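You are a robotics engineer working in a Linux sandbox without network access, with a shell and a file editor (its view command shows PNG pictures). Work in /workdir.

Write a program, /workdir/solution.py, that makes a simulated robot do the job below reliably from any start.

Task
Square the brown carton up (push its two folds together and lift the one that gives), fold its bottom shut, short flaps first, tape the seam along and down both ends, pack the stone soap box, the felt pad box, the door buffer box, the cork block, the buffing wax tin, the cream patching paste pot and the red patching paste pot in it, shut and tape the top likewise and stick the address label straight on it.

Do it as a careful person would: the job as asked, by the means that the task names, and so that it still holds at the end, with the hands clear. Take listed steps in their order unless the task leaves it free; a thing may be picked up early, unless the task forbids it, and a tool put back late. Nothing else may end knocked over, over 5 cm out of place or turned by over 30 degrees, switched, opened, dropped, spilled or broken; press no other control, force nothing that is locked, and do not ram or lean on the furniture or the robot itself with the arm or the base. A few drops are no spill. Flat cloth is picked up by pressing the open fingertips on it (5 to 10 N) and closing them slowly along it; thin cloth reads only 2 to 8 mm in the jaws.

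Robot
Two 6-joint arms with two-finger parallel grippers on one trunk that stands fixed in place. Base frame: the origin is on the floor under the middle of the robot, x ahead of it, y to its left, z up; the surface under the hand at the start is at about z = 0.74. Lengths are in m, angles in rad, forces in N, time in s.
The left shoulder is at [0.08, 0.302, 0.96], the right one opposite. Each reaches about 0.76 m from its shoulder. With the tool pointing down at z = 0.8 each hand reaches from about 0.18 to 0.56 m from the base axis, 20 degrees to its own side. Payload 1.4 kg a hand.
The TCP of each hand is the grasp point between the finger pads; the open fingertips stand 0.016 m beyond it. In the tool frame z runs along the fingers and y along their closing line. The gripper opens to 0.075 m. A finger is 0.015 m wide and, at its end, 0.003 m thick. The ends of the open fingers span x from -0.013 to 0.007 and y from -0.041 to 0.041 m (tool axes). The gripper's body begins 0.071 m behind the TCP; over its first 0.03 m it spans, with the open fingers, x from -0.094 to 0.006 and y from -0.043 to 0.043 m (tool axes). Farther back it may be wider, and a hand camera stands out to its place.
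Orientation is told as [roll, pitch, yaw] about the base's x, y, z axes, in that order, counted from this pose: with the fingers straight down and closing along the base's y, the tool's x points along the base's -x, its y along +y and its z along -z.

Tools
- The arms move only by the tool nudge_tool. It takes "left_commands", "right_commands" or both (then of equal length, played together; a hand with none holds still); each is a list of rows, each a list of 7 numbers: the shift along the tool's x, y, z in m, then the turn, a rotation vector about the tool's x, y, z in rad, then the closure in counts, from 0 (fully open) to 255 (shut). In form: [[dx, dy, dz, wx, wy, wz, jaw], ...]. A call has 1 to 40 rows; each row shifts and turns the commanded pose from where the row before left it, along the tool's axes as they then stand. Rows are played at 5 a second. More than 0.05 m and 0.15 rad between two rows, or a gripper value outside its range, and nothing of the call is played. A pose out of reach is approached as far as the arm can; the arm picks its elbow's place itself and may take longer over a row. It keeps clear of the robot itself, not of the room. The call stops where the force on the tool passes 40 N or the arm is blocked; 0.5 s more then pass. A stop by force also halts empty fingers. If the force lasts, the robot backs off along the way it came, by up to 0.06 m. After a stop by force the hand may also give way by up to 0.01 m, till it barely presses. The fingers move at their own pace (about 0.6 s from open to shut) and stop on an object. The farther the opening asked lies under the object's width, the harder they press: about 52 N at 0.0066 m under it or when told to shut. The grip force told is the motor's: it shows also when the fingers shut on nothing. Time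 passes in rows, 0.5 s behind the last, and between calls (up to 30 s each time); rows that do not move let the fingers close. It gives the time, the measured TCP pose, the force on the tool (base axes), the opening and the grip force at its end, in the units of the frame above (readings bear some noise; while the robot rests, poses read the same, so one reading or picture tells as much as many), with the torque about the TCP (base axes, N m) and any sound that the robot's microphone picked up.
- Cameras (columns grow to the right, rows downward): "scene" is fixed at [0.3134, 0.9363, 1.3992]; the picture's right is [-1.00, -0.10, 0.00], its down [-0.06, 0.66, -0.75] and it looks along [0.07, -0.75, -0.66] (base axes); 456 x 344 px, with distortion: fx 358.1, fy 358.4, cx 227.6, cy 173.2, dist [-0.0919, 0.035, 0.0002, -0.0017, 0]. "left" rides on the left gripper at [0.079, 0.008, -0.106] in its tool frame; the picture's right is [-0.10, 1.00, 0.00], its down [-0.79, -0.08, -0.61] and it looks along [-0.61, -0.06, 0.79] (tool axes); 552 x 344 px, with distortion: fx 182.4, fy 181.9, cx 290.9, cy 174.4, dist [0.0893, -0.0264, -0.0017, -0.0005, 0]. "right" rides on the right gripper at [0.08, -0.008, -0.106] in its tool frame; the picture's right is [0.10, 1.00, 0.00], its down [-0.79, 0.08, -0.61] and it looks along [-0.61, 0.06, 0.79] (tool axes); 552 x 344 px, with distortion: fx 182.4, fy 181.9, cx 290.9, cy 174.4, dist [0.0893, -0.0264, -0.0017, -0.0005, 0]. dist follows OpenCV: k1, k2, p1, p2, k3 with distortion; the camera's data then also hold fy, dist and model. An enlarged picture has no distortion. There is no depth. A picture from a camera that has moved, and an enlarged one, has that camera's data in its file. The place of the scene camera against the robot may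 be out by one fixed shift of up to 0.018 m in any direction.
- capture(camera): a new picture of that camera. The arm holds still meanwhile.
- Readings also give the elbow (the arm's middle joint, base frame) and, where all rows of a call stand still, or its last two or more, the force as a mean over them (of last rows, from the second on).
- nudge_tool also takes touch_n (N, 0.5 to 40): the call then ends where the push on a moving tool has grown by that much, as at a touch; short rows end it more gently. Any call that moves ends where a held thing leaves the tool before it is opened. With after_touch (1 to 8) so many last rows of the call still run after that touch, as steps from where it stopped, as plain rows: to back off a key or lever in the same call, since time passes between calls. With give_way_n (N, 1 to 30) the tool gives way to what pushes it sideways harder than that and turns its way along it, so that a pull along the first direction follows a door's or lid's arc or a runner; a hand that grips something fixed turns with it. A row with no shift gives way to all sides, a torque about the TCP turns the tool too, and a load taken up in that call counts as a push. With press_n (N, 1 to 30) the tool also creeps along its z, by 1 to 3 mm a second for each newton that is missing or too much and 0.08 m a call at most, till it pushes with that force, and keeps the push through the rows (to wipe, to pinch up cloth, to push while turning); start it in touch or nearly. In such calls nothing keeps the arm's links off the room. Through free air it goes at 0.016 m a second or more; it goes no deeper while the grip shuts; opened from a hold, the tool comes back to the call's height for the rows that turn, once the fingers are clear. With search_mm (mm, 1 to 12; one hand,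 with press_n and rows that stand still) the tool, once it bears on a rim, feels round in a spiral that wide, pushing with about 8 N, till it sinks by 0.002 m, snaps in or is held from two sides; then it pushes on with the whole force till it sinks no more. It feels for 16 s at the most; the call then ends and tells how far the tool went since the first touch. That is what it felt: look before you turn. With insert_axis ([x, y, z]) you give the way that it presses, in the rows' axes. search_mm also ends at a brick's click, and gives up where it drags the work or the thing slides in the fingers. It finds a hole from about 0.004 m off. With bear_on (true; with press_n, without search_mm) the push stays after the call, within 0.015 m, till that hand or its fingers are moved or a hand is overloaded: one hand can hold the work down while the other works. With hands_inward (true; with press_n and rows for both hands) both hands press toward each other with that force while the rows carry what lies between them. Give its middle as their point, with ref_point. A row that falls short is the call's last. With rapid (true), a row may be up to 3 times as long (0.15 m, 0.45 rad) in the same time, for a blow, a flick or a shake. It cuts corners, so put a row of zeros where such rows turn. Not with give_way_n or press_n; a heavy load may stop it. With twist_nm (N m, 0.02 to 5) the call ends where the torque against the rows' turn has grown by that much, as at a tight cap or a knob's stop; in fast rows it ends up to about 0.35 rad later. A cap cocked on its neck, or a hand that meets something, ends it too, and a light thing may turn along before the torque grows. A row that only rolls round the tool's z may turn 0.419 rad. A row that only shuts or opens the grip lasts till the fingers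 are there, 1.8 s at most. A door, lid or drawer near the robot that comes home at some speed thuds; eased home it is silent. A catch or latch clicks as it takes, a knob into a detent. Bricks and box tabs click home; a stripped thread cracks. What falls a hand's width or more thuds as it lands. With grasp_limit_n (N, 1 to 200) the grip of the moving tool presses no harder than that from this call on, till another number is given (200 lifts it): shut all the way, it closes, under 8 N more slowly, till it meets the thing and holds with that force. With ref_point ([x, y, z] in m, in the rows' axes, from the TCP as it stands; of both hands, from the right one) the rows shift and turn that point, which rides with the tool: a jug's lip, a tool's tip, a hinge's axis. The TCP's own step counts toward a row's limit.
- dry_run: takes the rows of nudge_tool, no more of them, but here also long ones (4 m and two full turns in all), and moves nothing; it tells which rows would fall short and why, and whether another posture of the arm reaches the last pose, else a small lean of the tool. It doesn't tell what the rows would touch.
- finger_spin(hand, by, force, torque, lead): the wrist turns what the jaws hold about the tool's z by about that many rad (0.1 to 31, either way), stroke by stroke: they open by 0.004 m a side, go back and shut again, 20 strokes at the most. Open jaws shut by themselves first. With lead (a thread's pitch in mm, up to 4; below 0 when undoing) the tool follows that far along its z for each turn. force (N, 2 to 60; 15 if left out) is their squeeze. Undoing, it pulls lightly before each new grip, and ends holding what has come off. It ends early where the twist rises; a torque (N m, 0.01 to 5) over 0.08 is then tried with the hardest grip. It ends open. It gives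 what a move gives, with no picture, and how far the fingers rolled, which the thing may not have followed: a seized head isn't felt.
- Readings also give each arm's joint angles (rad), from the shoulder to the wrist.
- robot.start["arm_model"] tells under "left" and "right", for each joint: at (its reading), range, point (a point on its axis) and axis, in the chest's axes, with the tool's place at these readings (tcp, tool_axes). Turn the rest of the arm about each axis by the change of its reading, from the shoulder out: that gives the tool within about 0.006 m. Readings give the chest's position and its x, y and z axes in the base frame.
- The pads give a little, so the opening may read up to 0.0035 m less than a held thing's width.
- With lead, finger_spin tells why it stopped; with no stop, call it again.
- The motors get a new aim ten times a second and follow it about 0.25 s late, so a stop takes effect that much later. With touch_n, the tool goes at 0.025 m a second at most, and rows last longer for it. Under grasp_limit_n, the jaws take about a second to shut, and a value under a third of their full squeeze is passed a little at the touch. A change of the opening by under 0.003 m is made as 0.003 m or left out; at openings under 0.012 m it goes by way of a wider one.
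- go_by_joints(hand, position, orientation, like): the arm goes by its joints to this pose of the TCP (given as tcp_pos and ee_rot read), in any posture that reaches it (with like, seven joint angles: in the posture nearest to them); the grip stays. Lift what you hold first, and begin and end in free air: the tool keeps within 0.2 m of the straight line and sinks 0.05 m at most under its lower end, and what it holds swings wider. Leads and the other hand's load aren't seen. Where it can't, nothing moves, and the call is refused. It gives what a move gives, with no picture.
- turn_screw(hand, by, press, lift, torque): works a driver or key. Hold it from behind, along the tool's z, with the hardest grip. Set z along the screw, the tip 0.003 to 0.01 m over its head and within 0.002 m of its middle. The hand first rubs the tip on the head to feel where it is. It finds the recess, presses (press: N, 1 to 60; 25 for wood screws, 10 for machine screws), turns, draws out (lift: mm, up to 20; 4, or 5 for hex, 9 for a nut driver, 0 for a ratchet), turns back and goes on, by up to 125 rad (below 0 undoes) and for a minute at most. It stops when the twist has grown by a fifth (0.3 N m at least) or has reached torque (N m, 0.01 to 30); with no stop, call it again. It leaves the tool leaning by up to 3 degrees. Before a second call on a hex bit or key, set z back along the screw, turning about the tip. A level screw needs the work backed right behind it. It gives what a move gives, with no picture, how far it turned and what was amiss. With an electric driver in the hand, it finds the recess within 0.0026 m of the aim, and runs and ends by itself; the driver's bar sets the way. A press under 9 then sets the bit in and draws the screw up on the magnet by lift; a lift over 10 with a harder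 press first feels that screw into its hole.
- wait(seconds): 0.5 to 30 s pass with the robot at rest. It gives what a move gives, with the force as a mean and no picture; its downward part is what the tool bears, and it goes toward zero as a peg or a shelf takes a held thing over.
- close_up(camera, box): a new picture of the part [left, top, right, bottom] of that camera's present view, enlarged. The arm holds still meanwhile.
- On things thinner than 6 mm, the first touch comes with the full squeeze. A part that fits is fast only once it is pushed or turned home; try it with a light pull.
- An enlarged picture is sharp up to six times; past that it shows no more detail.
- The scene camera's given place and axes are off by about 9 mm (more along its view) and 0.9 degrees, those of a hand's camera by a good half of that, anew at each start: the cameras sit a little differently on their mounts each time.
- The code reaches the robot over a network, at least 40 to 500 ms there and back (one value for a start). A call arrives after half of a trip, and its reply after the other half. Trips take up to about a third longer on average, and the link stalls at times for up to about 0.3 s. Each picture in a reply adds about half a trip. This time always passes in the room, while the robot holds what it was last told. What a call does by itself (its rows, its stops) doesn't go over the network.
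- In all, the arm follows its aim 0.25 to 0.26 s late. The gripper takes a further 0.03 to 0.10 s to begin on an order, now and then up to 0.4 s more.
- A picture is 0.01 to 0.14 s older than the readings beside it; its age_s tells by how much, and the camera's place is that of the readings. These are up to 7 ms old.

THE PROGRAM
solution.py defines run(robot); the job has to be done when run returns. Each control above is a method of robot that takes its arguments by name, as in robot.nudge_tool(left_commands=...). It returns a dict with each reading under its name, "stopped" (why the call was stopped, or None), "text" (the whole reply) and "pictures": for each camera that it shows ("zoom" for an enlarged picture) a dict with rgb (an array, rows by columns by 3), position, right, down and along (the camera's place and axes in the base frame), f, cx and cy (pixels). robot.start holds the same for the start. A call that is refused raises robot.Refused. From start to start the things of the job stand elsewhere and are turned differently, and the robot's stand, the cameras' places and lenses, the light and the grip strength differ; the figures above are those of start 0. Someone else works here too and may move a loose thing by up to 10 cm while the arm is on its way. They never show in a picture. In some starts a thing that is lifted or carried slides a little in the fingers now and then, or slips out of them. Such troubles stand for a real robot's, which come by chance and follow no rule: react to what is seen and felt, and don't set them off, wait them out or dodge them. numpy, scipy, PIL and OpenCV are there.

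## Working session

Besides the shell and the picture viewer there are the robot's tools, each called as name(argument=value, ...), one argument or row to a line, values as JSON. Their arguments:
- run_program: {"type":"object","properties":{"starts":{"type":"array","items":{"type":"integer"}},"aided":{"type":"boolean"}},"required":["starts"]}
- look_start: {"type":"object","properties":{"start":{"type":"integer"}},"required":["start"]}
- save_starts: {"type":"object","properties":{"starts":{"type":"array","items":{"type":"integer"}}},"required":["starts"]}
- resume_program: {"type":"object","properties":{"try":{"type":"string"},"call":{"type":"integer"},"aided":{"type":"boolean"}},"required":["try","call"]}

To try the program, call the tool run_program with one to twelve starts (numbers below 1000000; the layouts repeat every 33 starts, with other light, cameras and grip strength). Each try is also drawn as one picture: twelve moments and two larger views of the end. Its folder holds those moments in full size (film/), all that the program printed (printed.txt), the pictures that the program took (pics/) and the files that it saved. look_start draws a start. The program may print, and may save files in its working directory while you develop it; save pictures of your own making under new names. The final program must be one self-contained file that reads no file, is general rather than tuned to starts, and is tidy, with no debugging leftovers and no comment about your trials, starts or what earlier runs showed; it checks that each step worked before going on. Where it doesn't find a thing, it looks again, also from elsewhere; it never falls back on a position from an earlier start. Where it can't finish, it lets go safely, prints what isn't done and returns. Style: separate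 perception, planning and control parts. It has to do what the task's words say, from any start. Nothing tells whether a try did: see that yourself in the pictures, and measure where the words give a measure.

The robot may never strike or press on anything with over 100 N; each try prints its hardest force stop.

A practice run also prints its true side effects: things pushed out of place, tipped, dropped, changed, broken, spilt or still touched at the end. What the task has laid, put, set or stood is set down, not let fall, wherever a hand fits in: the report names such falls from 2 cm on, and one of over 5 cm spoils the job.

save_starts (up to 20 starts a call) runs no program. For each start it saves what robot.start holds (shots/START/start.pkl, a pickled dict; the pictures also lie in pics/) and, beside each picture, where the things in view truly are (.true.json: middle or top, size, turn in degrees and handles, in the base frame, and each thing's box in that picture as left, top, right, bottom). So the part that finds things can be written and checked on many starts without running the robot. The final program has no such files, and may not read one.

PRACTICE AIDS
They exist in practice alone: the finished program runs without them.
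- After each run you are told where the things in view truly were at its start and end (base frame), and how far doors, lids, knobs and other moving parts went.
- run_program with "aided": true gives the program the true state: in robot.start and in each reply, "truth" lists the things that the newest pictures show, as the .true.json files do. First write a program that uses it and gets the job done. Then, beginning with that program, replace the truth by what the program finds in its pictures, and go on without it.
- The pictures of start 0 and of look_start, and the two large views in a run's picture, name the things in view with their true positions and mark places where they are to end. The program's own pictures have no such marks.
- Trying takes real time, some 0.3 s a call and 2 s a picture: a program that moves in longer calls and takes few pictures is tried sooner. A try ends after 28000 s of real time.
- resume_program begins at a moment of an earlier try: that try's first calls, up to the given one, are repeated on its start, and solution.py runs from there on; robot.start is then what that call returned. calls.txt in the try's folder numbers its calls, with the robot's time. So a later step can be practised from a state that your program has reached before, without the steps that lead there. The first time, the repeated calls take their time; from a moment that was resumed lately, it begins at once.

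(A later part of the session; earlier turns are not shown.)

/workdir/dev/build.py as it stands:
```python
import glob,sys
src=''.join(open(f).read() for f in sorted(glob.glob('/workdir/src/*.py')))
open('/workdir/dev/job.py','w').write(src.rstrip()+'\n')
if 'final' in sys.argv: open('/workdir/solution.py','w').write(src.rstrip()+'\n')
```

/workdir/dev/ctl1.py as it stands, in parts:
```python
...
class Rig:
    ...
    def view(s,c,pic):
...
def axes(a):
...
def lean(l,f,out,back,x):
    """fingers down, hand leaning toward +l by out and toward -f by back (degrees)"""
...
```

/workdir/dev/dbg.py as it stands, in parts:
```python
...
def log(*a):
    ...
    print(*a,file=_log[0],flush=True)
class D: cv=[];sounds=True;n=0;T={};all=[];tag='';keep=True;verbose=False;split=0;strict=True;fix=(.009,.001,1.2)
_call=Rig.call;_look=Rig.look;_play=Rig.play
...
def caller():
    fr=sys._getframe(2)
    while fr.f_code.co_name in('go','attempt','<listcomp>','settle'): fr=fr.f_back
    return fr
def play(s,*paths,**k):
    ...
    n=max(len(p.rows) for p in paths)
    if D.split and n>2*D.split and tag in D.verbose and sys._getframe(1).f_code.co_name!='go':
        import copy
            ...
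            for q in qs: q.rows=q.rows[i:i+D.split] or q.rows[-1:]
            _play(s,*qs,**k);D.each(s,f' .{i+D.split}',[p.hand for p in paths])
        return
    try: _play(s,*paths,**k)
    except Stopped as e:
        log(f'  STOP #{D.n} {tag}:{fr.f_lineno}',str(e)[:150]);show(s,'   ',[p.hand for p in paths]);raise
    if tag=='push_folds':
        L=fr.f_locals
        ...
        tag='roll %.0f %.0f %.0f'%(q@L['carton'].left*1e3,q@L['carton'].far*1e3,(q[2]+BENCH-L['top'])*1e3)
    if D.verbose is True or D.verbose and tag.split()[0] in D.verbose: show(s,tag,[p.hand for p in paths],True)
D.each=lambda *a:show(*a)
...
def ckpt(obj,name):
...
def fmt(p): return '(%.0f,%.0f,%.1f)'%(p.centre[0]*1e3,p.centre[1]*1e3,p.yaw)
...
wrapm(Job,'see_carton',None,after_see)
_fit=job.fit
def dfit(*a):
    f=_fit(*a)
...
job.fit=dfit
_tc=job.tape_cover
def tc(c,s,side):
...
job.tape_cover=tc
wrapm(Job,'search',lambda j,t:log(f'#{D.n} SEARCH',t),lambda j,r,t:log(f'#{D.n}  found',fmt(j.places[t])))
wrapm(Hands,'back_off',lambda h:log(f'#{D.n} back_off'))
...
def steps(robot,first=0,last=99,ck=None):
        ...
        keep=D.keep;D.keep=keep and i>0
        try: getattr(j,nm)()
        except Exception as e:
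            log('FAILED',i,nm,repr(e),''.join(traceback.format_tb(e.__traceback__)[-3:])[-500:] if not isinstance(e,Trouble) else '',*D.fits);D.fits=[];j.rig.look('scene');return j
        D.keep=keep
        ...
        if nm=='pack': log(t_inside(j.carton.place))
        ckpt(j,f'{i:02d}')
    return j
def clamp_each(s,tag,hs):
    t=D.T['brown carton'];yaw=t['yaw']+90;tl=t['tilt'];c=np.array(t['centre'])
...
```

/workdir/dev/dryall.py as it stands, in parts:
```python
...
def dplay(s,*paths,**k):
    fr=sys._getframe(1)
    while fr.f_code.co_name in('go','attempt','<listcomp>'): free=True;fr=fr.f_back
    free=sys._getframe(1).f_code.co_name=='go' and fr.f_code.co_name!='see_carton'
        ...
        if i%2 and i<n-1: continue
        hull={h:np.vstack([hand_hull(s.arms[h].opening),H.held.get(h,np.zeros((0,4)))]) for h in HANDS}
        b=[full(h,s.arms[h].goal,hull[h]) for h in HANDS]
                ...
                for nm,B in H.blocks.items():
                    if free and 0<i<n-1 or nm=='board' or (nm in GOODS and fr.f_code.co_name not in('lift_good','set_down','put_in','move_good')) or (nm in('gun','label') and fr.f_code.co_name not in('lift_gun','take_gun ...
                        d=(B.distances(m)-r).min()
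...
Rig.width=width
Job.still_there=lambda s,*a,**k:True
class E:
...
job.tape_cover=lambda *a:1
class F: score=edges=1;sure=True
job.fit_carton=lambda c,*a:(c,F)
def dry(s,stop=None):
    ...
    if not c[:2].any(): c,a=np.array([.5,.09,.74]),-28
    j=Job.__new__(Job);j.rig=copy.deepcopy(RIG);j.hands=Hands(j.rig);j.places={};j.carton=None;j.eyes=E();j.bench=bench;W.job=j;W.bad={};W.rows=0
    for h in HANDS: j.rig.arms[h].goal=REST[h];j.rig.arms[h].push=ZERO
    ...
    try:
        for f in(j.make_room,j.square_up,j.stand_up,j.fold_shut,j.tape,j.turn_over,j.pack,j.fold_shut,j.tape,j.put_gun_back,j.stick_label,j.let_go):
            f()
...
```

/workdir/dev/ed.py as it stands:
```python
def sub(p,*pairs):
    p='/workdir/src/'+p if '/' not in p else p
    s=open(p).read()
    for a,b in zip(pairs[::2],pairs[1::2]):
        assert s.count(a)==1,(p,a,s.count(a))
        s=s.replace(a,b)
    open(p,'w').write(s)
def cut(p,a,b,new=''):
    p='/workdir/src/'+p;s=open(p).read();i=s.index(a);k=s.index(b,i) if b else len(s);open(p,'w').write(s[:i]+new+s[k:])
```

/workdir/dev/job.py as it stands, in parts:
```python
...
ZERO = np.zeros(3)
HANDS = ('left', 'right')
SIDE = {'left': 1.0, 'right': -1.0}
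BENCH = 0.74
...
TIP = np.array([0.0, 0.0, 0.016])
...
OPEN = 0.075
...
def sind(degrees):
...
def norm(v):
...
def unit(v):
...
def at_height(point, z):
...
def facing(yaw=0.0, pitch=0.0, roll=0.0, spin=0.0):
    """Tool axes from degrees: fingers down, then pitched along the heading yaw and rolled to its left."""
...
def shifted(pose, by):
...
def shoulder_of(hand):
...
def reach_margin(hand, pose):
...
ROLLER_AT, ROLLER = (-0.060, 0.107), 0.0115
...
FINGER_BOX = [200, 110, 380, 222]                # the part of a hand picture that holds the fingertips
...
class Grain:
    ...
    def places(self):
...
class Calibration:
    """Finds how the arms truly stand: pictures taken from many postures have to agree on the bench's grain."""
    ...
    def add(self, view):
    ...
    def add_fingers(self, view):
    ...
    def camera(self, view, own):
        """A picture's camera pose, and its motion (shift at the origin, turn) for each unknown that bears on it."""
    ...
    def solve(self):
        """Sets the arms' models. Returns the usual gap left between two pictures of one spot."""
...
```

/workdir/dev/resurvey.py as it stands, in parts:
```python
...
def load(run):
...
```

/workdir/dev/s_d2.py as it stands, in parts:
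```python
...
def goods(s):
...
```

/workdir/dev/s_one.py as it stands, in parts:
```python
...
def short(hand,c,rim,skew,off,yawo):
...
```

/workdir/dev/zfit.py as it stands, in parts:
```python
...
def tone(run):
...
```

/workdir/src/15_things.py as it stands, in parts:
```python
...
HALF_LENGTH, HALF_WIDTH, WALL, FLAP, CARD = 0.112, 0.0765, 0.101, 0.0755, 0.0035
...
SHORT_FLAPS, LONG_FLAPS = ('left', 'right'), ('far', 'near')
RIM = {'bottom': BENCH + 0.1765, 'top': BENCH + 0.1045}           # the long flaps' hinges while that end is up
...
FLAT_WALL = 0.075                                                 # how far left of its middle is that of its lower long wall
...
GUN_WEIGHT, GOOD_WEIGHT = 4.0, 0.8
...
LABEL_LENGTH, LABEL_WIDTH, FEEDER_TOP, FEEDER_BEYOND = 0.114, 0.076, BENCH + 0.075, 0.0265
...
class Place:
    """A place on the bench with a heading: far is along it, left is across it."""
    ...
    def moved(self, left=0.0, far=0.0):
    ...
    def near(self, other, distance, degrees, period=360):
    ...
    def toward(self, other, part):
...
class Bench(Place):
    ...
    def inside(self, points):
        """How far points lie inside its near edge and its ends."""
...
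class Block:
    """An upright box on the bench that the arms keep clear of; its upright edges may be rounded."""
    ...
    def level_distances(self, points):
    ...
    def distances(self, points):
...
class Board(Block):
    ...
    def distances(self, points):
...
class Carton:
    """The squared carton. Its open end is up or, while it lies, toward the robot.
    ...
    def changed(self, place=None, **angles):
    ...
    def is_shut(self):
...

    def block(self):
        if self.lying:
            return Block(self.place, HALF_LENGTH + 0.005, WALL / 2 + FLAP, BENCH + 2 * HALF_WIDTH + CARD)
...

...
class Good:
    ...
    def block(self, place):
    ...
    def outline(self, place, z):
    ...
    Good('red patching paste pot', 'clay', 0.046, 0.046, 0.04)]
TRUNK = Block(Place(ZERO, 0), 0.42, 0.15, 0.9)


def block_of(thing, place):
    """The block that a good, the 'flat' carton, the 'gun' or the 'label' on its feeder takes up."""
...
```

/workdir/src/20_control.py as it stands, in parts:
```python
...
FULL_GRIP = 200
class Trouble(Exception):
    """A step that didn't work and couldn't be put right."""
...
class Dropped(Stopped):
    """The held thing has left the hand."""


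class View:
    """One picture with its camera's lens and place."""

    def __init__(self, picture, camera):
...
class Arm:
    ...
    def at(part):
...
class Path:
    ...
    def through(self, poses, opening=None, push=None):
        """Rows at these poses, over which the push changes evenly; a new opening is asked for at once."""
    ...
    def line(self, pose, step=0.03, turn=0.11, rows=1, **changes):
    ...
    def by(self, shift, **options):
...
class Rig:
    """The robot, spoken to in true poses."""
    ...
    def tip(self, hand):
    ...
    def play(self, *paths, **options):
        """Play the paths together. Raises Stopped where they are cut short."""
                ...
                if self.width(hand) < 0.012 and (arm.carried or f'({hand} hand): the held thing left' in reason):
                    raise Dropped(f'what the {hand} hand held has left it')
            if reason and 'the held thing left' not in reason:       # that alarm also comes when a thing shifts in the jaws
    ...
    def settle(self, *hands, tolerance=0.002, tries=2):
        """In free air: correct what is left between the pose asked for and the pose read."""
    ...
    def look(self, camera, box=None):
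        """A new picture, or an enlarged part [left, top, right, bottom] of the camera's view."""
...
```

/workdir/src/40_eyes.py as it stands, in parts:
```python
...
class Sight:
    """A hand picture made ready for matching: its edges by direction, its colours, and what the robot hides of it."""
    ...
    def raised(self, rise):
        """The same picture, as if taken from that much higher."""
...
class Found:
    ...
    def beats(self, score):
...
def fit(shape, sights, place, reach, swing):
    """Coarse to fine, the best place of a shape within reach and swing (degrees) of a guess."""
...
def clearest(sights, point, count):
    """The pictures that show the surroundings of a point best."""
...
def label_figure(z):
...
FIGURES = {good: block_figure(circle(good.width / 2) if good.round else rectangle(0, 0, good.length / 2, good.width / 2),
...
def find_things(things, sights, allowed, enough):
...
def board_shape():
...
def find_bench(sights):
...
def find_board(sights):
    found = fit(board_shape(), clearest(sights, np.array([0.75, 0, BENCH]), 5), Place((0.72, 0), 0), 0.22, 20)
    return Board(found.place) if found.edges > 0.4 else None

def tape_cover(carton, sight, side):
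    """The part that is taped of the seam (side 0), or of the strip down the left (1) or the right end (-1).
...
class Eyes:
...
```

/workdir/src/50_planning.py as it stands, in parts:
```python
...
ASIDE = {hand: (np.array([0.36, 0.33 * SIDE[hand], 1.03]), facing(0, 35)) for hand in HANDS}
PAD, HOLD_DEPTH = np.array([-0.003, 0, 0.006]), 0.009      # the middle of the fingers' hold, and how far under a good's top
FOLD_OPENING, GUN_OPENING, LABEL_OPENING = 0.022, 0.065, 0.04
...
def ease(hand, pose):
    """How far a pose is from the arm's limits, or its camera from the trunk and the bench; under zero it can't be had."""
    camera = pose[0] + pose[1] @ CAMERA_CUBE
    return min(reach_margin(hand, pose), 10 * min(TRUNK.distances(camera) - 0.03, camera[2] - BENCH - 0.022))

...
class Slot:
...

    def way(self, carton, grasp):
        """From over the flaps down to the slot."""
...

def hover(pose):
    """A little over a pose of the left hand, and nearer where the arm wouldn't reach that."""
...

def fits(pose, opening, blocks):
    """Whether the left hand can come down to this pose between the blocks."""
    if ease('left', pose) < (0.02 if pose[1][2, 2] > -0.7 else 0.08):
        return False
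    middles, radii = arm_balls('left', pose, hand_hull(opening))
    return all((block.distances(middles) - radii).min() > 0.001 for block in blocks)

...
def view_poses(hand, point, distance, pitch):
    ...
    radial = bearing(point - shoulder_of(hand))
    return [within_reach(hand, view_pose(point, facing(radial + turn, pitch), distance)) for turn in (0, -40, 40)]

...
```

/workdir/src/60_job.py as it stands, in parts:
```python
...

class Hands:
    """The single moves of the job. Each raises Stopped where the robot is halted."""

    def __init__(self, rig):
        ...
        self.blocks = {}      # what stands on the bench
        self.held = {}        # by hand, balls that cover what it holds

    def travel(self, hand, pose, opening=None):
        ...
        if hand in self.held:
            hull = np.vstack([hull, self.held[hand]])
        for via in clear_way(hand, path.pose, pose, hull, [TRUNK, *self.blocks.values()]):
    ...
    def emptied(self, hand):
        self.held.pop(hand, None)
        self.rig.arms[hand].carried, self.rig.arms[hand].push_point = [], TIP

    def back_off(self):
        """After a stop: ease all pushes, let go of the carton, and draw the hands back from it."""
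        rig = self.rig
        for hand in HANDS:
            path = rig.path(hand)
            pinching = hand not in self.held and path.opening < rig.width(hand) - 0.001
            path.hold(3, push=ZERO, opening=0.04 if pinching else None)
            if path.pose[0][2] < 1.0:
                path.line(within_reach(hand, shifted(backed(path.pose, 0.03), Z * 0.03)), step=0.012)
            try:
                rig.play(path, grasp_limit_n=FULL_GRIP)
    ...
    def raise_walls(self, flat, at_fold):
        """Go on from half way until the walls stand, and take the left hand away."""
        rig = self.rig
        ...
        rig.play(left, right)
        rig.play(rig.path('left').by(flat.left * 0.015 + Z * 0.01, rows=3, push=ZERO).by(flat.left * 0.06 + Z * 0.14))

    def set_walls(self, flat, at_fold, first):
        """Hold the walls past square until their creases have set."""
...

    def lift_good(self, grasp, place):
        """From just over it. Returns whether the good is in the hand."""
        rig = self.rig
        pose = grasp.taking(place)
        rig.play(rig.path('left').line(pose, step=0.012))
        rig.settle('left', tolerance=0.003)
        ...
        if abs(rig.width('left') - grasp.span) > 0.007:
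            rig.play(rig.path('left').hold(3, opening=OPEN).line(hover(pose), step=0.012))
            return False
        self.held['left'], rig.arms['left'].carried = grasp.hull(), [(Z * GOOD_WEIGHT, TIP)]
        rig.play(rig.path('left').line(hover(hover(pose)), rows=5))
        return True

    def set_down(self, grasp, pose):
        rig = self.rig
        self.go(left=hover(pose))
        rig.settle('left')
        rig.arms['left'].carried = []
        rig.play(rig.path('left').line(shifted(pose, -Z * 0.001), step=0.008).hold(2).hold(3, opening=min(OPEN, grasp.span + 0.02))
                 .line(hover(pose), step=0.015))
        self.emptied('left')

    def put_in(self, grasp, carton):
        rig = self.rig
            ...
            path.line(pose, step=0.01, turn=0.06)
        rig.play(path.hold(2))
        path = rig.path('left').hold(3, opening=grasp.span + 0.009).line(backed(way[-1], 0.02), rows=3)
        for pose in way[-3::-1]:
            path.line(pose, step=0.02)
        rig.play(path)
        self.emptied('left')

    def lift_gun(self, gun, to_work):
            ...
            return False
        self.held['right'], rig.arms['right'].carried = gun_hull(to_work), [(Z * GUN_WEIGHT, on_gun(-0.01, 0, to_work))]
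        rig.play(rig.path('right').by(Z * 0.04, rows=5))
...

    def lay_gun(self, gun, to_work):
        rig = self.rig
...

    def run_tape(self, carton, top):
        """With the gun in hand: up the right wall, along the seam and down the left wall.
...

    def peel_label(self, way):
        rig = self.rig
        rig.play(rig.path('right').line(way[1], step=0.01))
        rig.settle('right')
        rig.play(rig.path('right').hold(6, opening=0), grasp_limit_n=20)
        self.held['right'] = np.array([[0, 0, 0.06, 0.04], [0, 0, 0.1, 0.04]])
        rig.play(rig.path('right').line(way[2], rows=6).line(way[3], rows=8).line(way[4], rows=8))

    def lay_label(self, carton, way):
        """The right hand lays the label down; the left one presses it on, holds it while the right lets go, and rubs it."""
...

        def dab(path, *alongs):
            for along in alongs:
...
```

```bash
cd /workdir/dev; python3 - <<'E'
from ed import *
sub('40_eyes.py',"    found = fit(board_shape(), clearest(sights, np.array([0.75, 0, BENCH]), 5), Place((0.72, 0), 0), 0.22, 20)",
"    ahead = [sight for sight in sights if sight.view.axes[0, 2] > 0.55 and sight.view.position[2] > 0.98]\n    found = fit(board_shape(), ahead, Place((0.72, 0.03), 0), 0.3, 20)")
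sub('15_things.py',"TRUNK = Block(Place(ZERO, 0), 0.42, 0.15, 0.9)\n","TRUNK = Block(Place(ZERO, 0), 0.42, 0.15, 0.9)\nSHOULDERS = {hand: Block(Place(shoulder_of(hand), 0), 0.08, 0.08, 1.3, 0.08) for hand in HANDS}\n",
"    def block(self):\n        if self.lying:","    def encloses(self, place):\n        return Block(self.place, HALF_LENGTH, HALF_WIDTH, BENCH).level_distances(place.centre) < 0\n\n    def block(self):\n        if self.lying:")
sub('20_control.py','''    """The held thing has left the hand."""
''','''    """The held thing has left the hand."""

    def __init__(self, hand):
        super().__init__(f'what the {hand} hand held has left it')
        self.hand = hand
''',"raise Dropped(f'what the {hand} hand held has left it')","raise Dropped(hand)")
sub('50_planning.py',"its camera from the trunk and the bench","its camera from the robot and the bench",
"    return min(reach_margin(hand, pose), 10 * min(TRUNK.distances(camera) - 0.03, camera[2] - BENCH - 0.022))",
"    room = min(TRUNK.distances(camera) - 0.03, SHOULDERS[hand].distances(camera) - 0.03, camera[2] - BENCH - 0.022)\n    return min(reach_margin(hand, pose), 10 * room)",
"    return [within_reach(hand, view_pose(point, facing(radial + turn, pitch), distance)) for turn in (0, -40, 40)]",
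"    return [easiest(hand, ([within_reach(hand, view_pose(point, facing(radial + turn, pitch - steeper), distance))]\n                           for steeper in (0, 12, 24, 36, 48)), 0.11)[0] for turn in (0, -40, 40)]",
"PAD, HOLD_DEPTH =","SEARCH_POINTS = (0.45, 0.42), (0.66, 0.45), (0.66, 0.12), (0.42, 0.08), (0.3, 0.4), (0.5, -0.15)      # for the left hand\nPAD, HOLD_DEPTH =",
"    def way(self, carton, grasp):","    def place(self, carton):\n        return Place(carton.at(self.along, self.across), carton.yaw - 90)\n\n    def way(self, carton, grasp):")
sub('60_job.py','''class Hands:
''','''class Hold:
    """What a hand holds, balls that cover it, and how it was taken: its place, the hand's pose and its opening."""

    def __init__(self, thing, hull, place, pose, opening):
        self.thing, self.hull, self.place, self.pose, self.opening = thing, hull, place, pose, opening


class Hands:
''',"self.held = {}        # by hand, balls that cover what it holds","self.held = {}        # the Hold of each hand that has one",
"np.vstack([hull, self.held[hand]])","np.vstack([hull, self.held[hand].hull])",
'''        self.held.pop(hand, None)
        self.rig.arms[hand].carried, self.rig.arms[hand].push_point = [], TIP
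''','''        self.rig.arms[hand].carried, self.rig.arms[hand].push_point = [], TIP
        return self.held.pop(hand, None)

    def set_down(self, hand, pose):
        """Set what a hand holds down with the hand at this pose, and let go of it."""
        rig = self.rig
        self.go(**{hand: hover(hand, pose)})
        rig.settle(hand, tolerance=0.003)
        rig.play(rig.path(hand).line(pose, step=0.008))
        opening = self.emptied(hand).opening
        rig.play(rig.path(hand).hold(2).hold(3, opening=opening).line(hover(hand, hover(hand, pose)), step=0.02))
''',
"def lift_good(self, grasp, place):\n        \"\"\"From just over it. Returns whether the good is in the hand.\"\"\"\n        rig = self.rig\n        pose = grasp.taking(place)\n        rig.play(rig.path('left').line(pose, step=0.012))",
"def lift_good(self, grasp, found):\n        \"\"\"From just over it. Returns whether the good is in the hand.\"\"\"\n        rig = self.rig\n        pose = shifted(grasp.taking(found.place), -Z * found.rise)\n        rig.play(rig.path('left').line(hover('left', pose), step=0.012).line(pose, step=0.012))",
".hold(3, opening=OPEN).line(hover(pose), step=0.012))",".hold(3, opening=OPEN).line(hover('left', pose), step=0.012))",
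"        self.held['left'], rig.arms['left'].carried = grasp.hull(), [(Z * GOOD_WEIGHT, TIP)]\n        rig.play(rig.path('left').line(hover(hover(pose)), rows=5))",
"        self.held['left'] = Hold(grasp.good, grasp.hull(), found.place, pose, min(OPEN, grasp.span + 0.02))\n        rig.arms['left'].carried = [(Z * GOOD_WEIGHT, TIP)]\n        rig.play(rig.path('left').line(hover('left', hover('left', pose)), rows=5))",
"""        rig.settle('left')
        rig.arms['left'].carried = []
        path = rig.path('left')
""","""        rig.settle('left')
        path = rig.path('left')
""","        rig.play(path.hold(2))\n","        rig.play(path.hold(2))\n        self.emptied('left')\n",
"        rig.play(path)\n        self.emptied('left')\n","        rig.play(path)\n",
"        self.held['right'], rig.arms['right'].carried = gun_hull(to_work), [(Z * GUN_WEIGHT, on_gun(-0.01, 0, to_work))]",
"        self.held['right'] = Hold('gun', gun_hull(to_work), gun, pose, GUN_OPENING)\n        rig.arms['right'].carried = [(Z * GUN_WEIGHT, on_gun(-0.01, 0, to_work))]",
"    def peel_label(self, way):\n        rig = self.rig\n","    def peel_label(self, label, way):\n        rig = self.rig\n        self.go(LABEL_OPENING, right=way[0])\n        rig.settle('right')\n",
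"np.array([[0, 0, 0.06, 0.04], [0, 0, 0.1, 0.04]])","Hold('label', np.array([[0, 0, 0.06, 0.04], [0, 0, 0.1, 0.04]]), label, way[1], LABEL_OPENING)")
cut('60_job.py',"    def set_down(self, grasp, pose):","    def put_in(","")
cut('60_job.py',"    def lay_gun(","    def run_tape(","")
sub('60_job.py','''        rig.play(rig.path('left').by(flat.left * 0.015 + Z * 0.01, rows=3, push=ZERO).by(flat.left * 0.06 + Z * 0.14))
''','''        rig.play(rig.path('left').by(flat.left * 0.015 + Z * 0.01, rows=3, push=ZERO).by(flat.left * 0.06 + Z * 0.14))
        self.set_walls(flat, at_fold, 90)
''','"""Go on from half way until the walls stand, and take the left hand away."""','"""Go on from half way until the walls stand, take the left hand away and set them."""')
cut('60_job.py',"    def lay_label(",None,'''    def press_label(self, carton, *alongs, stay=False):
        """The left hand's fingertips press the label on, at one place after another."""
        path = self.rig.path('left')
        for along in alongs:
            path.hold(2, push=ZERO).by(Z * 0.008, rows=2) if path.push.any() else path.hold()
            path.line(rub_pose(carton, along, 0.008, 20), rows=2).line(rub_pose(carton, along, 0, 20), rows=2).hold(3, push=-Z * 8)
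        self.rig.play(path)

    def lay_label(self, carton, way):
        """The right hand lays the label down; the left one presses it on and holds it while the right one lets go."""
        rig = self.rig
        rig.play(self.travel('right', way[0]), self.travel('left', rub_pose(carton, 0.11, 0.08, 20), LABEL_OPENING))
        rig.settle(*HANDS)
        try:
            rig.play(rig.path('right').line(way[1], rows=5).through(way[2:]))
            self.press_label(carton, 0.045, 0.022, 0, 0.02)
        finally:
            self.emptied('right')
            rig.play(rig.path('right').hold(3, opening=0.014).by(Z * 0.005, rows=2).by(Z * 0.004 - carton.left * 0.04, rows=8)
                     .by((Z - carton.left) * 0.05), grasp_limit_n=FULL_GRIP)

    def rub_label(self, carton):
        rig = self.rig
        self.press_label(carton, 0.02, -0.012, -0.03, -0.048)
        path = rig.path('left').hold(2, push=ZERO).by(Z * 0.008, rows=2)
        path.line(rub_pose(carton, -0.052, 0.008, 55)).by(-Z * 0.008, rows=2).hold(2, push=-Z * 7)
        rig.play(path.line(rub_pose(carton, 0.052, 0, 55), step=0.005).hold(2, push=ZERO).by(Z * 0.06))
''')
sub('60_job.py',"*alongs, stay=False):","*alongs):","            path.hold(2, push=ZERO).by(Z * 0.008, rows=2) if path.push.any() else path.hold()\n","            if path.push.any():\n                path.hold(2, push=ZERO).by(Z * 0.008, rows=2)\n",
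'"""The left hand\'s fingertips press the label on, at one place after another."""','"""The left hand\'s fingertips press the label on at one place after another, and stay at the last."""')
cut('50_planning.py',"def hover(","def fits(",'''def hover(hand, pose):
    """A little over a pose, and nearer where the arm wouldn't reach that."""
    homeward = unit(at_height(shoulder_of(hand) - pose[0], 0))
    return easiest(hand, ([shifted(pose, Z * 0.035 + homeward * back)] for back in (0, 0.006, 0.012, 0.018)), 0.06)[0]


''')
open('/workdir/src/70_flow.py','w').write('''

def until(done, move, tries, complaint):
    """Repeat a move, which looks at what it has done, until that is as it should be."""
    for _ in range(tries):
        if done():
            return
        move()
    if not done():
        raise Trouble(complaint)


class Job:
    """The steps of the job. Each does what is left of it, looks at the result, and tries again where that falls short."""

    def __init__(self, robot):
        self.rig = Rig(robot)
        self.hands = Hands(self.rig)
        self.places = {}                                  # of the goods on the bench, the flat carton, the gun and the label
        self.eyes = self.bench = self.board = self.stations = self.carton = self.gun_home = self.gun_spot = None

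    def note(self, thing, place):
        """Remember where a thing is; with None, that it isn't on the bench."""
        self.places.pop(thing, None)
        self.hands.blocks.pop(thing, None)
        if place:
            self.places[thing], self.hands.blocks[thing] = place, block_of(thing, place)

    def blocks_but(self, *things):
        return [block for thing, block in self.hands.blocks.items() if thing not in things]

    def loose_goods(self):
        return [good for good in GOODS if good in self.places]

    # Mishaps ----------------------------------------------------------------------------------------------------------

    def carry_out(self, step):
        """Do a step, and go on with it after a halt."""
        stop = None
        for _ in range(5):
            try:
                if stop:
                    self.recover(stop)
                return step()
            except Stopped as halt:
                stop = halt
        raise stop

    def attempt(self, move, *arguments):
        """Make a move whose result is looked at anyway, recovering if it is halted."""
        try:
            return move(*arguments)
        except Stopped as stop:
            return self.recover(stop)

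    def recover(self, stop):
        """Back off, put what the hands hold back where it came from, and find what they have dropped."""
        lost = isinstance(stop, Dropped) and self.hands.emptied(stop.hand)
        if lost:
            self.note(lost.thing, Place(self.rig.tip(stop.hand), 0))
        self.hands.back_off()
        self.put_back()
        if lost:
            self.find(lost.thing)

    def put_back(self):
        for hand, hold in list(self.hands.held.items()):
            self.set_down(hand, hold.place, hold.pose)

    def set_down(self, hand, place, pose):
        thing = self.hands.held[hand].thing
        try:
            self.hands.set_down(hand, pose)
        finally:
            if hand not in self.hands.held:
                self.note(thing, place)

    def let_go(self):
        """Put down what a hand still holds, and take both hands clear."""
        for move in (self.hands.back_off, self.put_back, lambda: self.hands.go(**ASIDE)):
            try:
                move()
            except (Trouble, self.rig.robot.Refused) as trouble:
                print(f'While letting go: {trouble}.')

    # Looking ----------------------------------------------------------------------------------------------------------

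    def survey(self):
        """Calibrate the arms on a look round, and find the things in its pictures."""
        rig = self.rig
        calibration = Calibration(rig.arms)
        for poses in [[(pose[:3], facing(0, *pose[3:])) for pose in pair] for pair in SURVEY] + [REST.values()]:
            self.hands.go(OPEN, **dict(zip(HANDS, poses)))
            for hand in HANDS:
                calibration.add(rig.look(hand))
                if sum(mark[0] == hand for mark in calibration.marks) < 4:
                    calibration.add_fingers(rig.look(hand, FINGER_BOX))
        if calibration.solve() > 0.0015:
            raise Trouble("the hand cameras' pictures of the bench don't agree")
        for hand in HANDS:
            rig.arms[hand].goal = rig.pose(hand)
        self.eyes = Eyes(rig, calibration.views)
        self.take_stock([self.eyes.sight_of(view) for view in calibration.views])

    def take_stock(self, sights):
        self.bench, self.board = find_bench(sights), find_board(sights)
        if self.board:
            self.hands.blocks['board'] = self.board
        self.stations = Stations(self.bench, self.board.front if self.board else np.inf)
        for thing, place in find_things(FIGURES, sights, self.room_for(*FIGURES), 0.72).items():
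            self.note(thing, place)
        for thing in FIGURES:
            if thing not in self.places:
                self.find(thing)

    def room_for(self, *things):
        """A test of points: on the bench, not behind the leaflet, and not where another thing is."""
        others = [place.centre for thing, place in self.places.items() if thing not in things]

        def allowed(points):
            tests = [self.bench.inside(points) > -0.005, *(np.linalg.norm(points - other, axis=-1) > 0.03 for other in others)]
            return np.all(tests + ([self.board.behind.level_distances(points) > 0] if self.board else []), 0)

        return allowed

    def search(self, thing):
        """Look for a thing where it last was, from several sides, and then all over the bench. Returns whether it is found."""
        hand, other = HANDS[::-1] if thing in ('gun', 'label') else HANDS
        poses = view_poses(hand, self.places[thing].centre, 0.38, 25) if thing in self.places else []
        poses += [view_poses(hand, np.array([x, y * SIDE[hand], BENCH]), 0.38, 25)[0] for x, y in SEARCH_POINTS]
        self.hands.go(**{other: ASIDE[other]})
        sights = []
        for pose, enough in zip(poses, [0.85] * 2 + [0.72] * (len(poses) - 3) + [0.6]):
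            self.attempt(lambda: self.hands.go(0, **{hand: pose}))
            sights.append(self.eyes.look(hand))
            place = find_things([thing], sights, self.room_for(thing), enough).get(thing)
            if place:
                self.note(thing, None if thing in GOODS and self.carton and self.carton.encloses(place) else place)
                return True
        return False

    def find(self, thing):
        if not self.search(thing):
            raise Trouble(f"the {thing} can't be found")

    def still_there(self, thing, *hands, reach=0.02):
        """Look at a thing from where these hands are. Returns how it fits if it is as it was, and else finds it anew."""
        figure, old = FIGURES[thing], self.places[thing]
        found = (fit_near if thing in GOODS else fit)(figure.shape, [self.eyes.look(hand) for hand in hands], old, reach,
                                                      min(figure.swing, 15))
        if not found.beats(0.66):
            return self.find(thing)
        self.note(thing, found.place)
        return found if found.place.near(old, 0.02, 10) else None

    def see_carton(self, *expected, **flaps):
        """Find the carton in the best fitting of the expected states; flaps gives ranges for angles that aren't known."""
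        self.note('flat', None)
        blocks = {('carton', i): carton.block() for i, carton in enumerate(expected)}
        self.hands.blocks.pop('carton', None)
        self.hands.blocks.update(blocks)
        middle = expected[0].place.at(z=(BENCH + expected[0].block().top) / 2)
        for poses, radius in zip(LOOKOUTS, (0.22, 0.33, 0.33)):
            self.attempt(lambda: self.hands.go(0, **poses))
            sights = [self.eyes.look(hand, middle, radius) for hand in HANDS]
            for reach, swing in ((0.035, 14), (0.13, 45)):
                carton, found = max((fit_carton(carton, sights, reach, swing, flaps) for carton in expected),
                                    key=lambda pair: pair[1].score)
                if found.edges > 0.45:
                    for name in blocks:
                        del self.hands.blocks[name]
                    self.carton, self.hands.blocks['carton'] = carton, carton.block()
                    return sights
        raise Trouble("the carton can't be made out")

    # The goods and the gun --------------------------------------------------------------------------------------------

    def move_good(self, good, to_pack, keep_clear=()):
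        """Pack a good, or set it down where it is handier and off these blocks.

        Returns False if there is no way to do that now; else the good's place, or its being gone, tells how it went."""
        blocks, spot = self.blocks_but(good), None
        grasp = find_grasp(good, self.places[good], blocks, to_pack)
        if grasp and not to_pack:
            spot = find_spot(grasp, self.stations.spots, blocks, list(keep_clear), True)
            spot = spot or keep_clear and find_spot(grasp, self.stations.spots, blocks, list(keep_clear), False)
        if not grasp or not (to_pack or spot):
            return False
        self.attempt(self.carry_good, grasp, spot)
        if to_pack:
            self.see_carton(self.carton)
        return True

    def carry_good(self, grasp, spot):
        good, hands = grasp.good, self.hands
        hands.go(grasp.opening, left=hover('left', grasp.taking(self.places[good])))
        self.rig.settle('left')
        found = self.still_there(good, 'left')
        if not (found and fits(grasp.taking(found.place), grasp.opening, self.blocks_but(good), 0.003) and hands.lift_good(grasp, found)):
            return
        self.note(good, None)
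        if spot:
            self.set_down('left', *spot)
            return
        hands.put_in(grasp, self.carton.place)
        if not in_slot(good, SLOTS[good].place(self.carton.place), SLOTS[good].floor, self.eyes.look('left')):
            self.search(good)

    def take_gun(self, to_work):
        def take():
            self.hands.go(GUN_OPENING, right=shifted(handle_pose(self.places['gun'], to_work), Z * 0.09))
            if self.still_there('gun', 'right') and self.hands.lift_gun(self.places['gun'], to_work):
                self.gun_home = self.gun_home or self.places['gun']
                self.note('gun', None)

        until(lambda: 'right' in self.hands.held, take, 5, "the tape gun can't be taken up")

    def move_gun(self, place):
        def move():
            self.take_gun(False)
            self.set_down('right', place, handle_pose(place, False))
            self.still_there('gun', 'right')

        until(lambda: self.places['gun'].near(place, 0.018, 10), move, 3, "the tape gun can't be laid in its place")

    def make_room(self):
        """Lay the gun aside so that it can be taken up for work, and clear the middle of the bench of goods."""
        self.gun_spot = self.gun_spot or find_gun_spot(self.bench, self.blocks_but('gun'))
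        if self.gun_spot is None:
            raise Trouble('there is no room to turn the tape gun')
        self.move_gun(self.gun_spot)
        self.hands.go(right=ASIDE['right'])
        zones = [self.stations.room] + [block_of('flat', self.places['flat'].toward(self.stations.flat, part)) for part in (0.3, 0.65)]

        def in_the_way():
            return [good for good in GOODS
                    if min(zone.level_distances(good.outline(self.places[good], BENCH)).min() for zone in zones) < 0.003]

        until(lambda: not in_the_way(), lambda: any(self.move_good(good, False, zones) for good in in_the_way()), 14,
              "the goods can't be cleared out of the carton's way")

    # The carton -------------------------------------------------------------------------------------------------------

    def bring_flat(self):
        """Slide the flat carton to where both hands reach its folds."""
        end = self.stations.flat

        def see():
            self.hands.go(0, **REST)
            self.still_there('flat', *HANDS, reach=0.05)

        def drag():
            start = self.places['flat']
            self.hands.go(0, **{hand: within_reach(hand, shifted(drag_way(hand, start, end)[0], Z * 0.1)) for hand in HANDS})
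            self.attempt(self.hands.drag_flat, start, end)
            self.note('flat', end)
            see()

        see()
        until(lambda: self.places['flat'].near(end, 0.022, 6), drag, 6, "the flat carton can't be brought within reach")
        return self.places['flat']

    def square_up(self):
        rises = iter((0, -0.002, 0.002, -0.001, -0.0035, 0.001, 0.0035))

        def raise_walls():
            flat = self.bring_flat()
            at_fold = self.attempt(self.hands.push_folds, flat, next(rises))
            if at_fold:
                self.attempt(self.hands.raise_walls, flat, at_fold)
                self.see_carton(Carton(flat.moved(FLAT_WALL + 0.012), 'bottom', True))

        until(lambda: self.carton, raise_walls, 7, 'neither fold gives')
        self.keep_square()

    def keep_square(self):
        """Bend the lying tube's walls past square again for as long as they lean."""
        def bend():
            shear = self.carton.angles['shear']
            flat = self.carton.place.moved(-FLAT_WALL - HALF_WIDTH * sind(shear))
            at_fold = fold_way(flat, 0)
            self.hands.go(FOLD_OPENING, left=ASIDE['left'], right=shifted(at_fold(90 + shear), Z * 0.03 - flat.left * 0.02))
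            self.rig.play(self.rig.path('right').line(at_fold(90 + shear), step=0.01).hold(2, push=-Z * 4))
            self.attempt(self.hands.set_walls, flat, at_fold, 90 + shear)
            self.see_carton(self.carton.changed(flat.moved(FLAT_WALL)))

        until(lambda: self.carton.angles['shear'] > -7, bend, 3, "the carton doesn't stay square")

    def roll(self, after):
        """A quarter turn away from the robot."""
        def turn():
            if self.carton.lying:
                self.keep_square()
            self.attempt(self.hands.clamp, roll_steps(self.carton, after.place))
            self.see_carton(after, self.carton)

        until(lambda: self.carton.lying == after.lying, turn, 4, "the carton can't be turned over")

    def stand_up(self):
        self.roll(Carton(self.stations.fold, 'bottom', False))

    def turn_over(self):
        if self.carton.end == 'bottom':
            self.roll(Carton(self.stations.lying, 'top', True))
        self.roll(Carton(self.stations.pack, 'top', False))

    def slide_to(self, place, distance=0.015, degrees=6):
        def slide():
            self.attempt(self.hands.clamp, slide_steps(self.carton, place))
            self.see_carton(self.carton.changed(place), self.carton)

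        until(lambda: self.carton.place.near(place, distance, degrees), slide, 5, "the carton can't be slid into place")

    def fold(self, flaps, station, peak, seconds, rest, enough):
        """At a station, bend two flaps to a peak, from which they spring back to about rest, until both stay past enough."""
        def bend():
            self.slide_to(*station)
            self.attempt(self.hands.fold_pair, self.carton, flaps == SHORT_FLAPS, peak, seconds)
            self.see_carton(self.carton.changed(**dict.fromkeys(flaps, rest)),
                            **dict.fromkeys(flaps, (min(rest - 25, 0), max(rest + 25, 0))))

        until(lambda: all(self.carton.angles[name] / enough > 1 for name in flaps), bend, 3, "the flaps don't stay where they are bent")

    def fold_shut(self):
        self.fold(SHORT_FLAPS, (self.stations.fold if self.carton.end == 'bottom' else self.stations.pack, 0.03, 9), 151, 20, 90, 78)
        self.fold(LONG_FLAPS, (self.stations.tape,), 92, 4, 52, 35)

    def tape(self):
        def lay_tape():
            self.slide_to(self.stations.tape, 0.03, 10)
            carton = self.carton
            self.hands.go(left=ASIDE['left'])
            if not self.places['gun'].near(self.gun_spot, 0.03, 15):
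                self.move_gun(self.gun_spot)
            self.take_gun(True)
            self.attempt(self.hands.run_tape, carton.place, RIM[carton.end] + CARD / 2)
            self.attempt(self.put_back)
            self.see_carton(carton.changed(far=90, near=90), carton.changed(far=55, near=55))

        until(lambda: self.carton.is_shut() and self.taped(), lay_tape, 3, "the tape doesn't lie along the seam and down both ends")

    def taped(self):
        carton = self.carton
        self.hands.go(left=REST['left'], right=end_view(carton.place))
        left, right = [self.eyes.look(hand, carton.place.at(0.05 * SIDE[hand], 0, RIM[carton.end] - 0.02), 0.16) for hand in HANDS]
        return min(max(tape_cover(carton, sight, 0) for sight in (left, right)),
                   tape_cover(carton, left, 1), tape_cover(carton, right, -1)) > 0.7

    def pack(self):
        def pack_one():
            self.slide_to(self.stations.pack, 0.03, 9)
            loose = self.loose_goods()
            ready = [good for good in loose if SLOTS[good].on not in loose]
            if not (any(self.move_good(good, True) or self.move_good(good, False) for good in ready) or
                    any(self.move_good(good, False) for good in loose if good not in ready)):
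                raise Trouble('some goods are out of reach: ' + ', '.join(map(str, loose)))

        self.fold(SHORT_FLAPS, (self.stations.pack,), -90, 6, -50, -30)
        until(lambda: not self.loose_goods(), pack_one, 24, "the goods can't all be packed")

    def put_gun_back(self):
        self.slide_to(label_plan(self.places['label'], self.stations.labels)[0])
        self.move_gun(self.gun_home)

    def take_label(self):
        """Peel the label off its feeder. Returns how far the fingers are skewed on it."""
        for _ in range(4):
            self.slide_to(label_plan(self.places['label'], self.stations.labels)[0])
            self.hands.go(LABEL_OPENING, right=view_poses('right', self.places['label'].at(z=FEEDER_TOP), 0.2, 30)[0])
            if not self.still_there('label', 'right'):
                continue
            label = self.places['label']
            _, tilt, skew = label_plan(label, [self.carton.place])
            self.hands.peel_label(label, peel_way(label, tilt, skew))
            if not fit(FIGURES['label'].shape, [self.eyes.look('right')], label, 0.012, 5).beats(0.8):
                return skew
            self.hands.emptied('right')
        raise Trouble("the label can't be taken")

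    def stick_label(self):
        if not self.label_lies(self.see_carton(self.carton), 0.05, 40):
            skew = self.take_label()
            self.attempt(self.hands.lay_label, self.carton.place, lay_way(self.carton.place, skew))
        self.attempt(self.hands.rub_label, self.carton.place)
        if not self.label_lies(self.see_carton(self.carton), 0.03, 8):
            raise Trouble("the label doesn't lie straight on the carton")

    def label_lies(self, sights, distance, degrees):
        place = Place(self.carton.place.at(0, LABEL_ACROSS), self.carton.place.yaw + 90)
        found = fit(label_figure(RIM['top'] + CARD).shape, sights, place, 0.05, 40)
        return found.beats(0.66) and found.place.near(place, distance, degrees)


def run(robot):
    job = Job(robot)
    steps = [('find the things', job.survey), ('make room', job.make_room), ('square the carton up', job.square_up),
             ('stand it up', job.stand_up), ('fold its bottom shut', job.fold_shut), ('tape the bottom', job.tape),
             ('turn it over', job.turn_over), ('pack it', job.pack), ('fold its top shut', job.fold_shut),
             ('tape the top', job.tape), ('put the tape gun back', job.put_gun_back), ('stick the label on', job.stick_label)]
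    for i, (_, step) in enumerate(steps):
        try:
            job.carry_out(step)
        except (Trouble, robot.Refused) as trouble:
            print(f'Stopped: {trouble}. Not done: ' + ', '.join(what for what, _ in steps[i:]) + '.')
            break
    job.let_go()
''')
sub('50_planning.py',"def fits(pose, opening, blocks):\n    \"\"\"Whether the left hand can come down to this pose between the blocks.\"\"\"\n    if ease('left', pose) < (0.02 if pose[1][2, 2] > -0.7 else 0.08):",
"def fits(pose, opening, blocks, leeway=0.0):\n    \"\"\"Whether the left hand can come down to this pose between the blocks.\"\"\"\n    if ease('left', pose) < (0.02 if pose[1][2, 2] > -0.7 else 0.08) - 10 * leeway:",
"(block.distances(middles) - radii).min() > 0.001 for block in blocks)","(block.distances(middles) - radii).min() > 0.001 - leeway for block in blocks)")
sub('40_eyes.py',"def tape_cover(",'''def in_slot(good, place, floor, sight):
    """Whether a picture into the carton shows a good standing on a floor of that height, at about this place."""
    return fit(FIGURES[good].shape, [sight.raised(BENCH - floor)], place, 0.025, min(FIGURES[good].swing, 20)).beats(0.4)


def tape_cover(''')
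E
python3 build.py; cat > t2.py <<'E'
from zfit import *
run='/workdir/runs/091_start65';T=tone(run)
def S(n): v=pickle.load(open(glob.glob(f'{run}/v/{n}_*.pkl')[0],'rb'))[0];return Sight(v,T[v.camera])
L=Place((.445,-.459),24.1)
for n in(454,458,463): f=fit(FIGURES['label'].shape,[S(n)],L,.012,5);print(n,fmt(f.place),f.score,f.in_view)
for ns,c in(((474,475),Place((.437,.070),7.2)),((442,443),Place((.439,.067),6.6))):
    p=Place(c.at(0,LABEL_ACROSS),c.yaw+90);f=fit(label_figure(RIM['top']+CARD).shape,[S(n) for n in ns],p,.05,40);print(ns,fmt(p),fmt(f.place),f.score,f.in_view)
E
python3 t2.py
```

```text
454 (445,-459,23.7) 1.3245772383027283 0.9264705882352942
458 (447,-460,24.1) 1.2550893886966552 1.0
463 (429,-465,23.5) 0.2291089965397924 1.0
(474, 475) (405,66,97.2) (409,68,95.5) 1.1917099192618223 1.0
(442, 443) (407,63,96.6) (392,116,96.9) 0.33900422914263745 1.0
```

```bash
cd /workdir/dev; python3 - <<'E'
from ed import *
sub('60_job.py',"        self.press_label(carton, 0.02, -0.012, -0.03, -0.048)\n","        self.go(LABEL_OPENING, left=rub_pose(carton, 0.02, 0.025, 20))\n        self.press_label(carton, -0.012, -0.03, -0.048)\n")
cut('./dbg.py',"_fit=job.fit\n","_tc=job.tape_cover",'''_fit=job.fit;_fn=job.fit_near
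def report(f):
    fr=sys._getframe(2);n=fr.f_code.co_name;L=fr.f_locals
    if n=='still_there': log(f"#{D.n} still {str(L['thing'])[:9]} {f.score:.2f}/v{f.in_view:.2f}",fmt(f.place),'d%.0f,%.0f z%.0f'%(norm(f.place.centre-L['old'].centre)*1e3,f.place.yaw-L['old'].yaw,f.rise*1e3))
    if n in('in_slot','label_lies'): log(f"#{D.n} {n} {f.score:.2f}/v{f.in_view:.2f}",'d%.0f,%.0f'%(norm(f.place.centre-L['place'].centre)*1e3,f.place.yaw-L['place'].yaw))
    if n=='take_label': log(f"#{D.n} feeder {f.score:.2f} tilt",L['tilt'],'skew',L['skew'])
    return f
job.fit=lambda *a:report(_fit(*a));job.fit_near=lambda *a:report(_fn(*a))
''')
sub('./dbg.py',"lambda j,r,t:log(f'#{D.n}  found',fmt(j.places[t])))","lambda j,r,t:log(f'#{D.n}  found',r,fmt(j.places[t]) if t in j.places else 'gone'))",
"try: getattr(j,nm)()","try: j.carry_out(getattr(j,nm))","D.fits=[];j.rig.look('scene');return j","D.fits=[];j.rig.look('scene');j.let_go();return j",
"        ckpt(j,f'{i:02d}')\n    return j","        ckpt(j,f'{i:02d}')\n    if last>=11: j.let_go()\n    return j",
"in('go','attempt','<listcomp>','settle')","in('go','attempt','<listcomp>','settle','<lambda>')",
"""            _play(s,*qs,**k);D.each(s,f' .{i+D.split}',[p.hand for p in paths])
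""","""            _play(s,*qs,**k)
            if tag=='roll':
                L=fr.f_locals;p,R=s.pose('right');q=p+R@on_gun(*ROLLER_AT)-L['carton'].centre
                log('   roller %.0f %.0f %.0f'%(q@L['carton'].left*1e3,q@L['carton'].far*1e3,(q[2]+BENCH-L['top'])*1e3),s.reply.get('heard'),np.round(s.reply['right_wrist_force']))
            else: D.each(s,f' .{i+D.split}',[p.hand for p in paths])
""","n>2*D.split and tag in D.verbose and","n>2*D.split and D.verbose and tag in D.verbose and D.when(fr) and","strict=True;","strict=True;when=lambda fr:True;",
"    if D.verbose is True or D.verbose and tag.split()[0] in D.verbose:","    if D.verbose is True or D.verbose and tag.split()[0] in D.verbose and D.when(fr):")
sub('./dryall.py',"H.held.get(h,np.zeros((0,4)))","H.held[h].hull if h in H.held else np.zeros((0,4))",
"Job.still_there=lambda s,*a,**k:True","def st(s,t,*a,**k):\n    f=F();f.place=s.places[t];return f\nJob.still_there=st\njob.in_slot=lambda *a:True\nJob.label_lies=lambda s,a,d,g:d<.04\njob.fit=lambda *a:F()",
"class F: score=edges=1;sure=True","class F: score=edges=1;rise=0;beats=lambda *a:False",
"j.carton=None;","j.carton=j.gun_spot=j.gun_home=None;j.rig.robot=None;","'move_good'","'carry_good'","not in('lift_gun','take_gun','peel_label','lay_gun')","not in('lift_gun','take','peel_label','set_down')",
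"in('go','attempt','<listcomp>')","in('go','attempt','<listcomp>','<lambda>')",",j.stick_label,j.let_go)",",j.stick_label,lambda:j.hands.go(**ASIDE))")
E
python3 build.py; (python3 dryall.py $(seq 0 16) > ../tmp/d1.txt 2>&1 & python3 dryall.py $(seq 17 32) > ../tmp/d2.txt 2>&1; wait); cut -c1-420 ../tmp/d1.txt ../tmp/d2.txt
```

```text
Traceback (most recent call last):
  File "/workdir/dev/dryall.py", line 63, in <module>
    j,o=dry(s);new={k:v for k,v in W.bad.items() if k not in seen or v<seen[k]-.004};seen.update(new)
        ~~~^^^
  File "/workdir/dev/dryall.py", line 49, in dry
    j.stations=Stations(bench,j.hands.blocks['board'].front if b else 9)
               ~~~~~~~~^^^^^^^^^^^^^^^^^^^^^^^^^^^^^^^^^^^^^^^^^^^^^^^^^
  File "/workdir/dev/job.py", line 1374, in __init__
    self.spots = sorted((spot for spot in spots if bench.inside(spot) > 0.05), key=lambda spot: norm(spot[:2] - (0.42, 0.36)))
                 ~~~~~~^^^^^^^^^^^^^^^^^^^^^^^^^^^^^^^^^^^^^^^^^^^^^^^^^^^^^^^^^^^^^^^^^^^^^^^^^^^^^^^^^^^^^^^^^^^^^^^^^^^^^^^
  File "/workdir/dev/job.py", line 1374, in <genexpr>
    self.spots = sorted((spot for spot in spots if bench.inside(spot) > 0.05), key=lambda spot: norm(spot[:2] - (0.42, 0.36)))
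                                                   ^^^^^^^^^^^^
AttributeError: 'Place' object has no attribute 'inside'
Traceback (most recent call last):
  File "/workdir/dev/dryall.py", line 63, in <module>
    j,o=dry(s);new={k:v for k,v in W.bad.items() if k not in seen or v<seen[k]-.004};seen.update(new)
        ~~~^^^
  File "/workdir/dev/dryall.py", line 49, in dry
    j.stations=Stations(bench,j.hands.blocks['board'].front if b else 9)
               ~~~~~~~~^^^^^^^^^^^^^^^^^^^^^^^^^^^^^^^^^^^^^^^^^^^^^^^^^
  File "/workdir/dev/job.py", line 1374, in __init__
    self.spots = sorted((spot for spot in spots if bench.inside(spot) > 0.05), key=lambda spot: norm(spot[:2] - (0.42, 0.36)))
                 ~~~~~~^^^^^^^^^^^^^^^^^^^^^^^^^^^^^^^^^^^^^^^^^^^^^^^^^^^^^^^^^^^^^^^^^^^^^^^^^^^^^^^^^^^^^^^^^^^^^^^^^^^^^^^
  File "/workdir/dev/job.py", line 1374, in <genexpr>
    self.spots = sorted((spot for spot in spots if bench.inside(spot) > 0.05), key=lambda spot: norm(spot[:2] - (0.42, 0.36)))
                                                   ^^^^^^^^^^^^
AttributeError: 'Place' object has no attribute 'inside'Traceback (most recent call last):
  File "<stdin>", line 3, in <module>
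  File "/workdir/dev/ed.py", line 9, in cut
    p='/workdir/src/'+p;s=open(p).read();i=s.index(a);k=s.index(b,i) if b else len(s);open(p,'w').write(s[:i]+new+s[k:])
                          ~~~~^^^
FileNotFoundError: [Errno 2] No such file or directory: '/workdir/src/./dbg.py'
```

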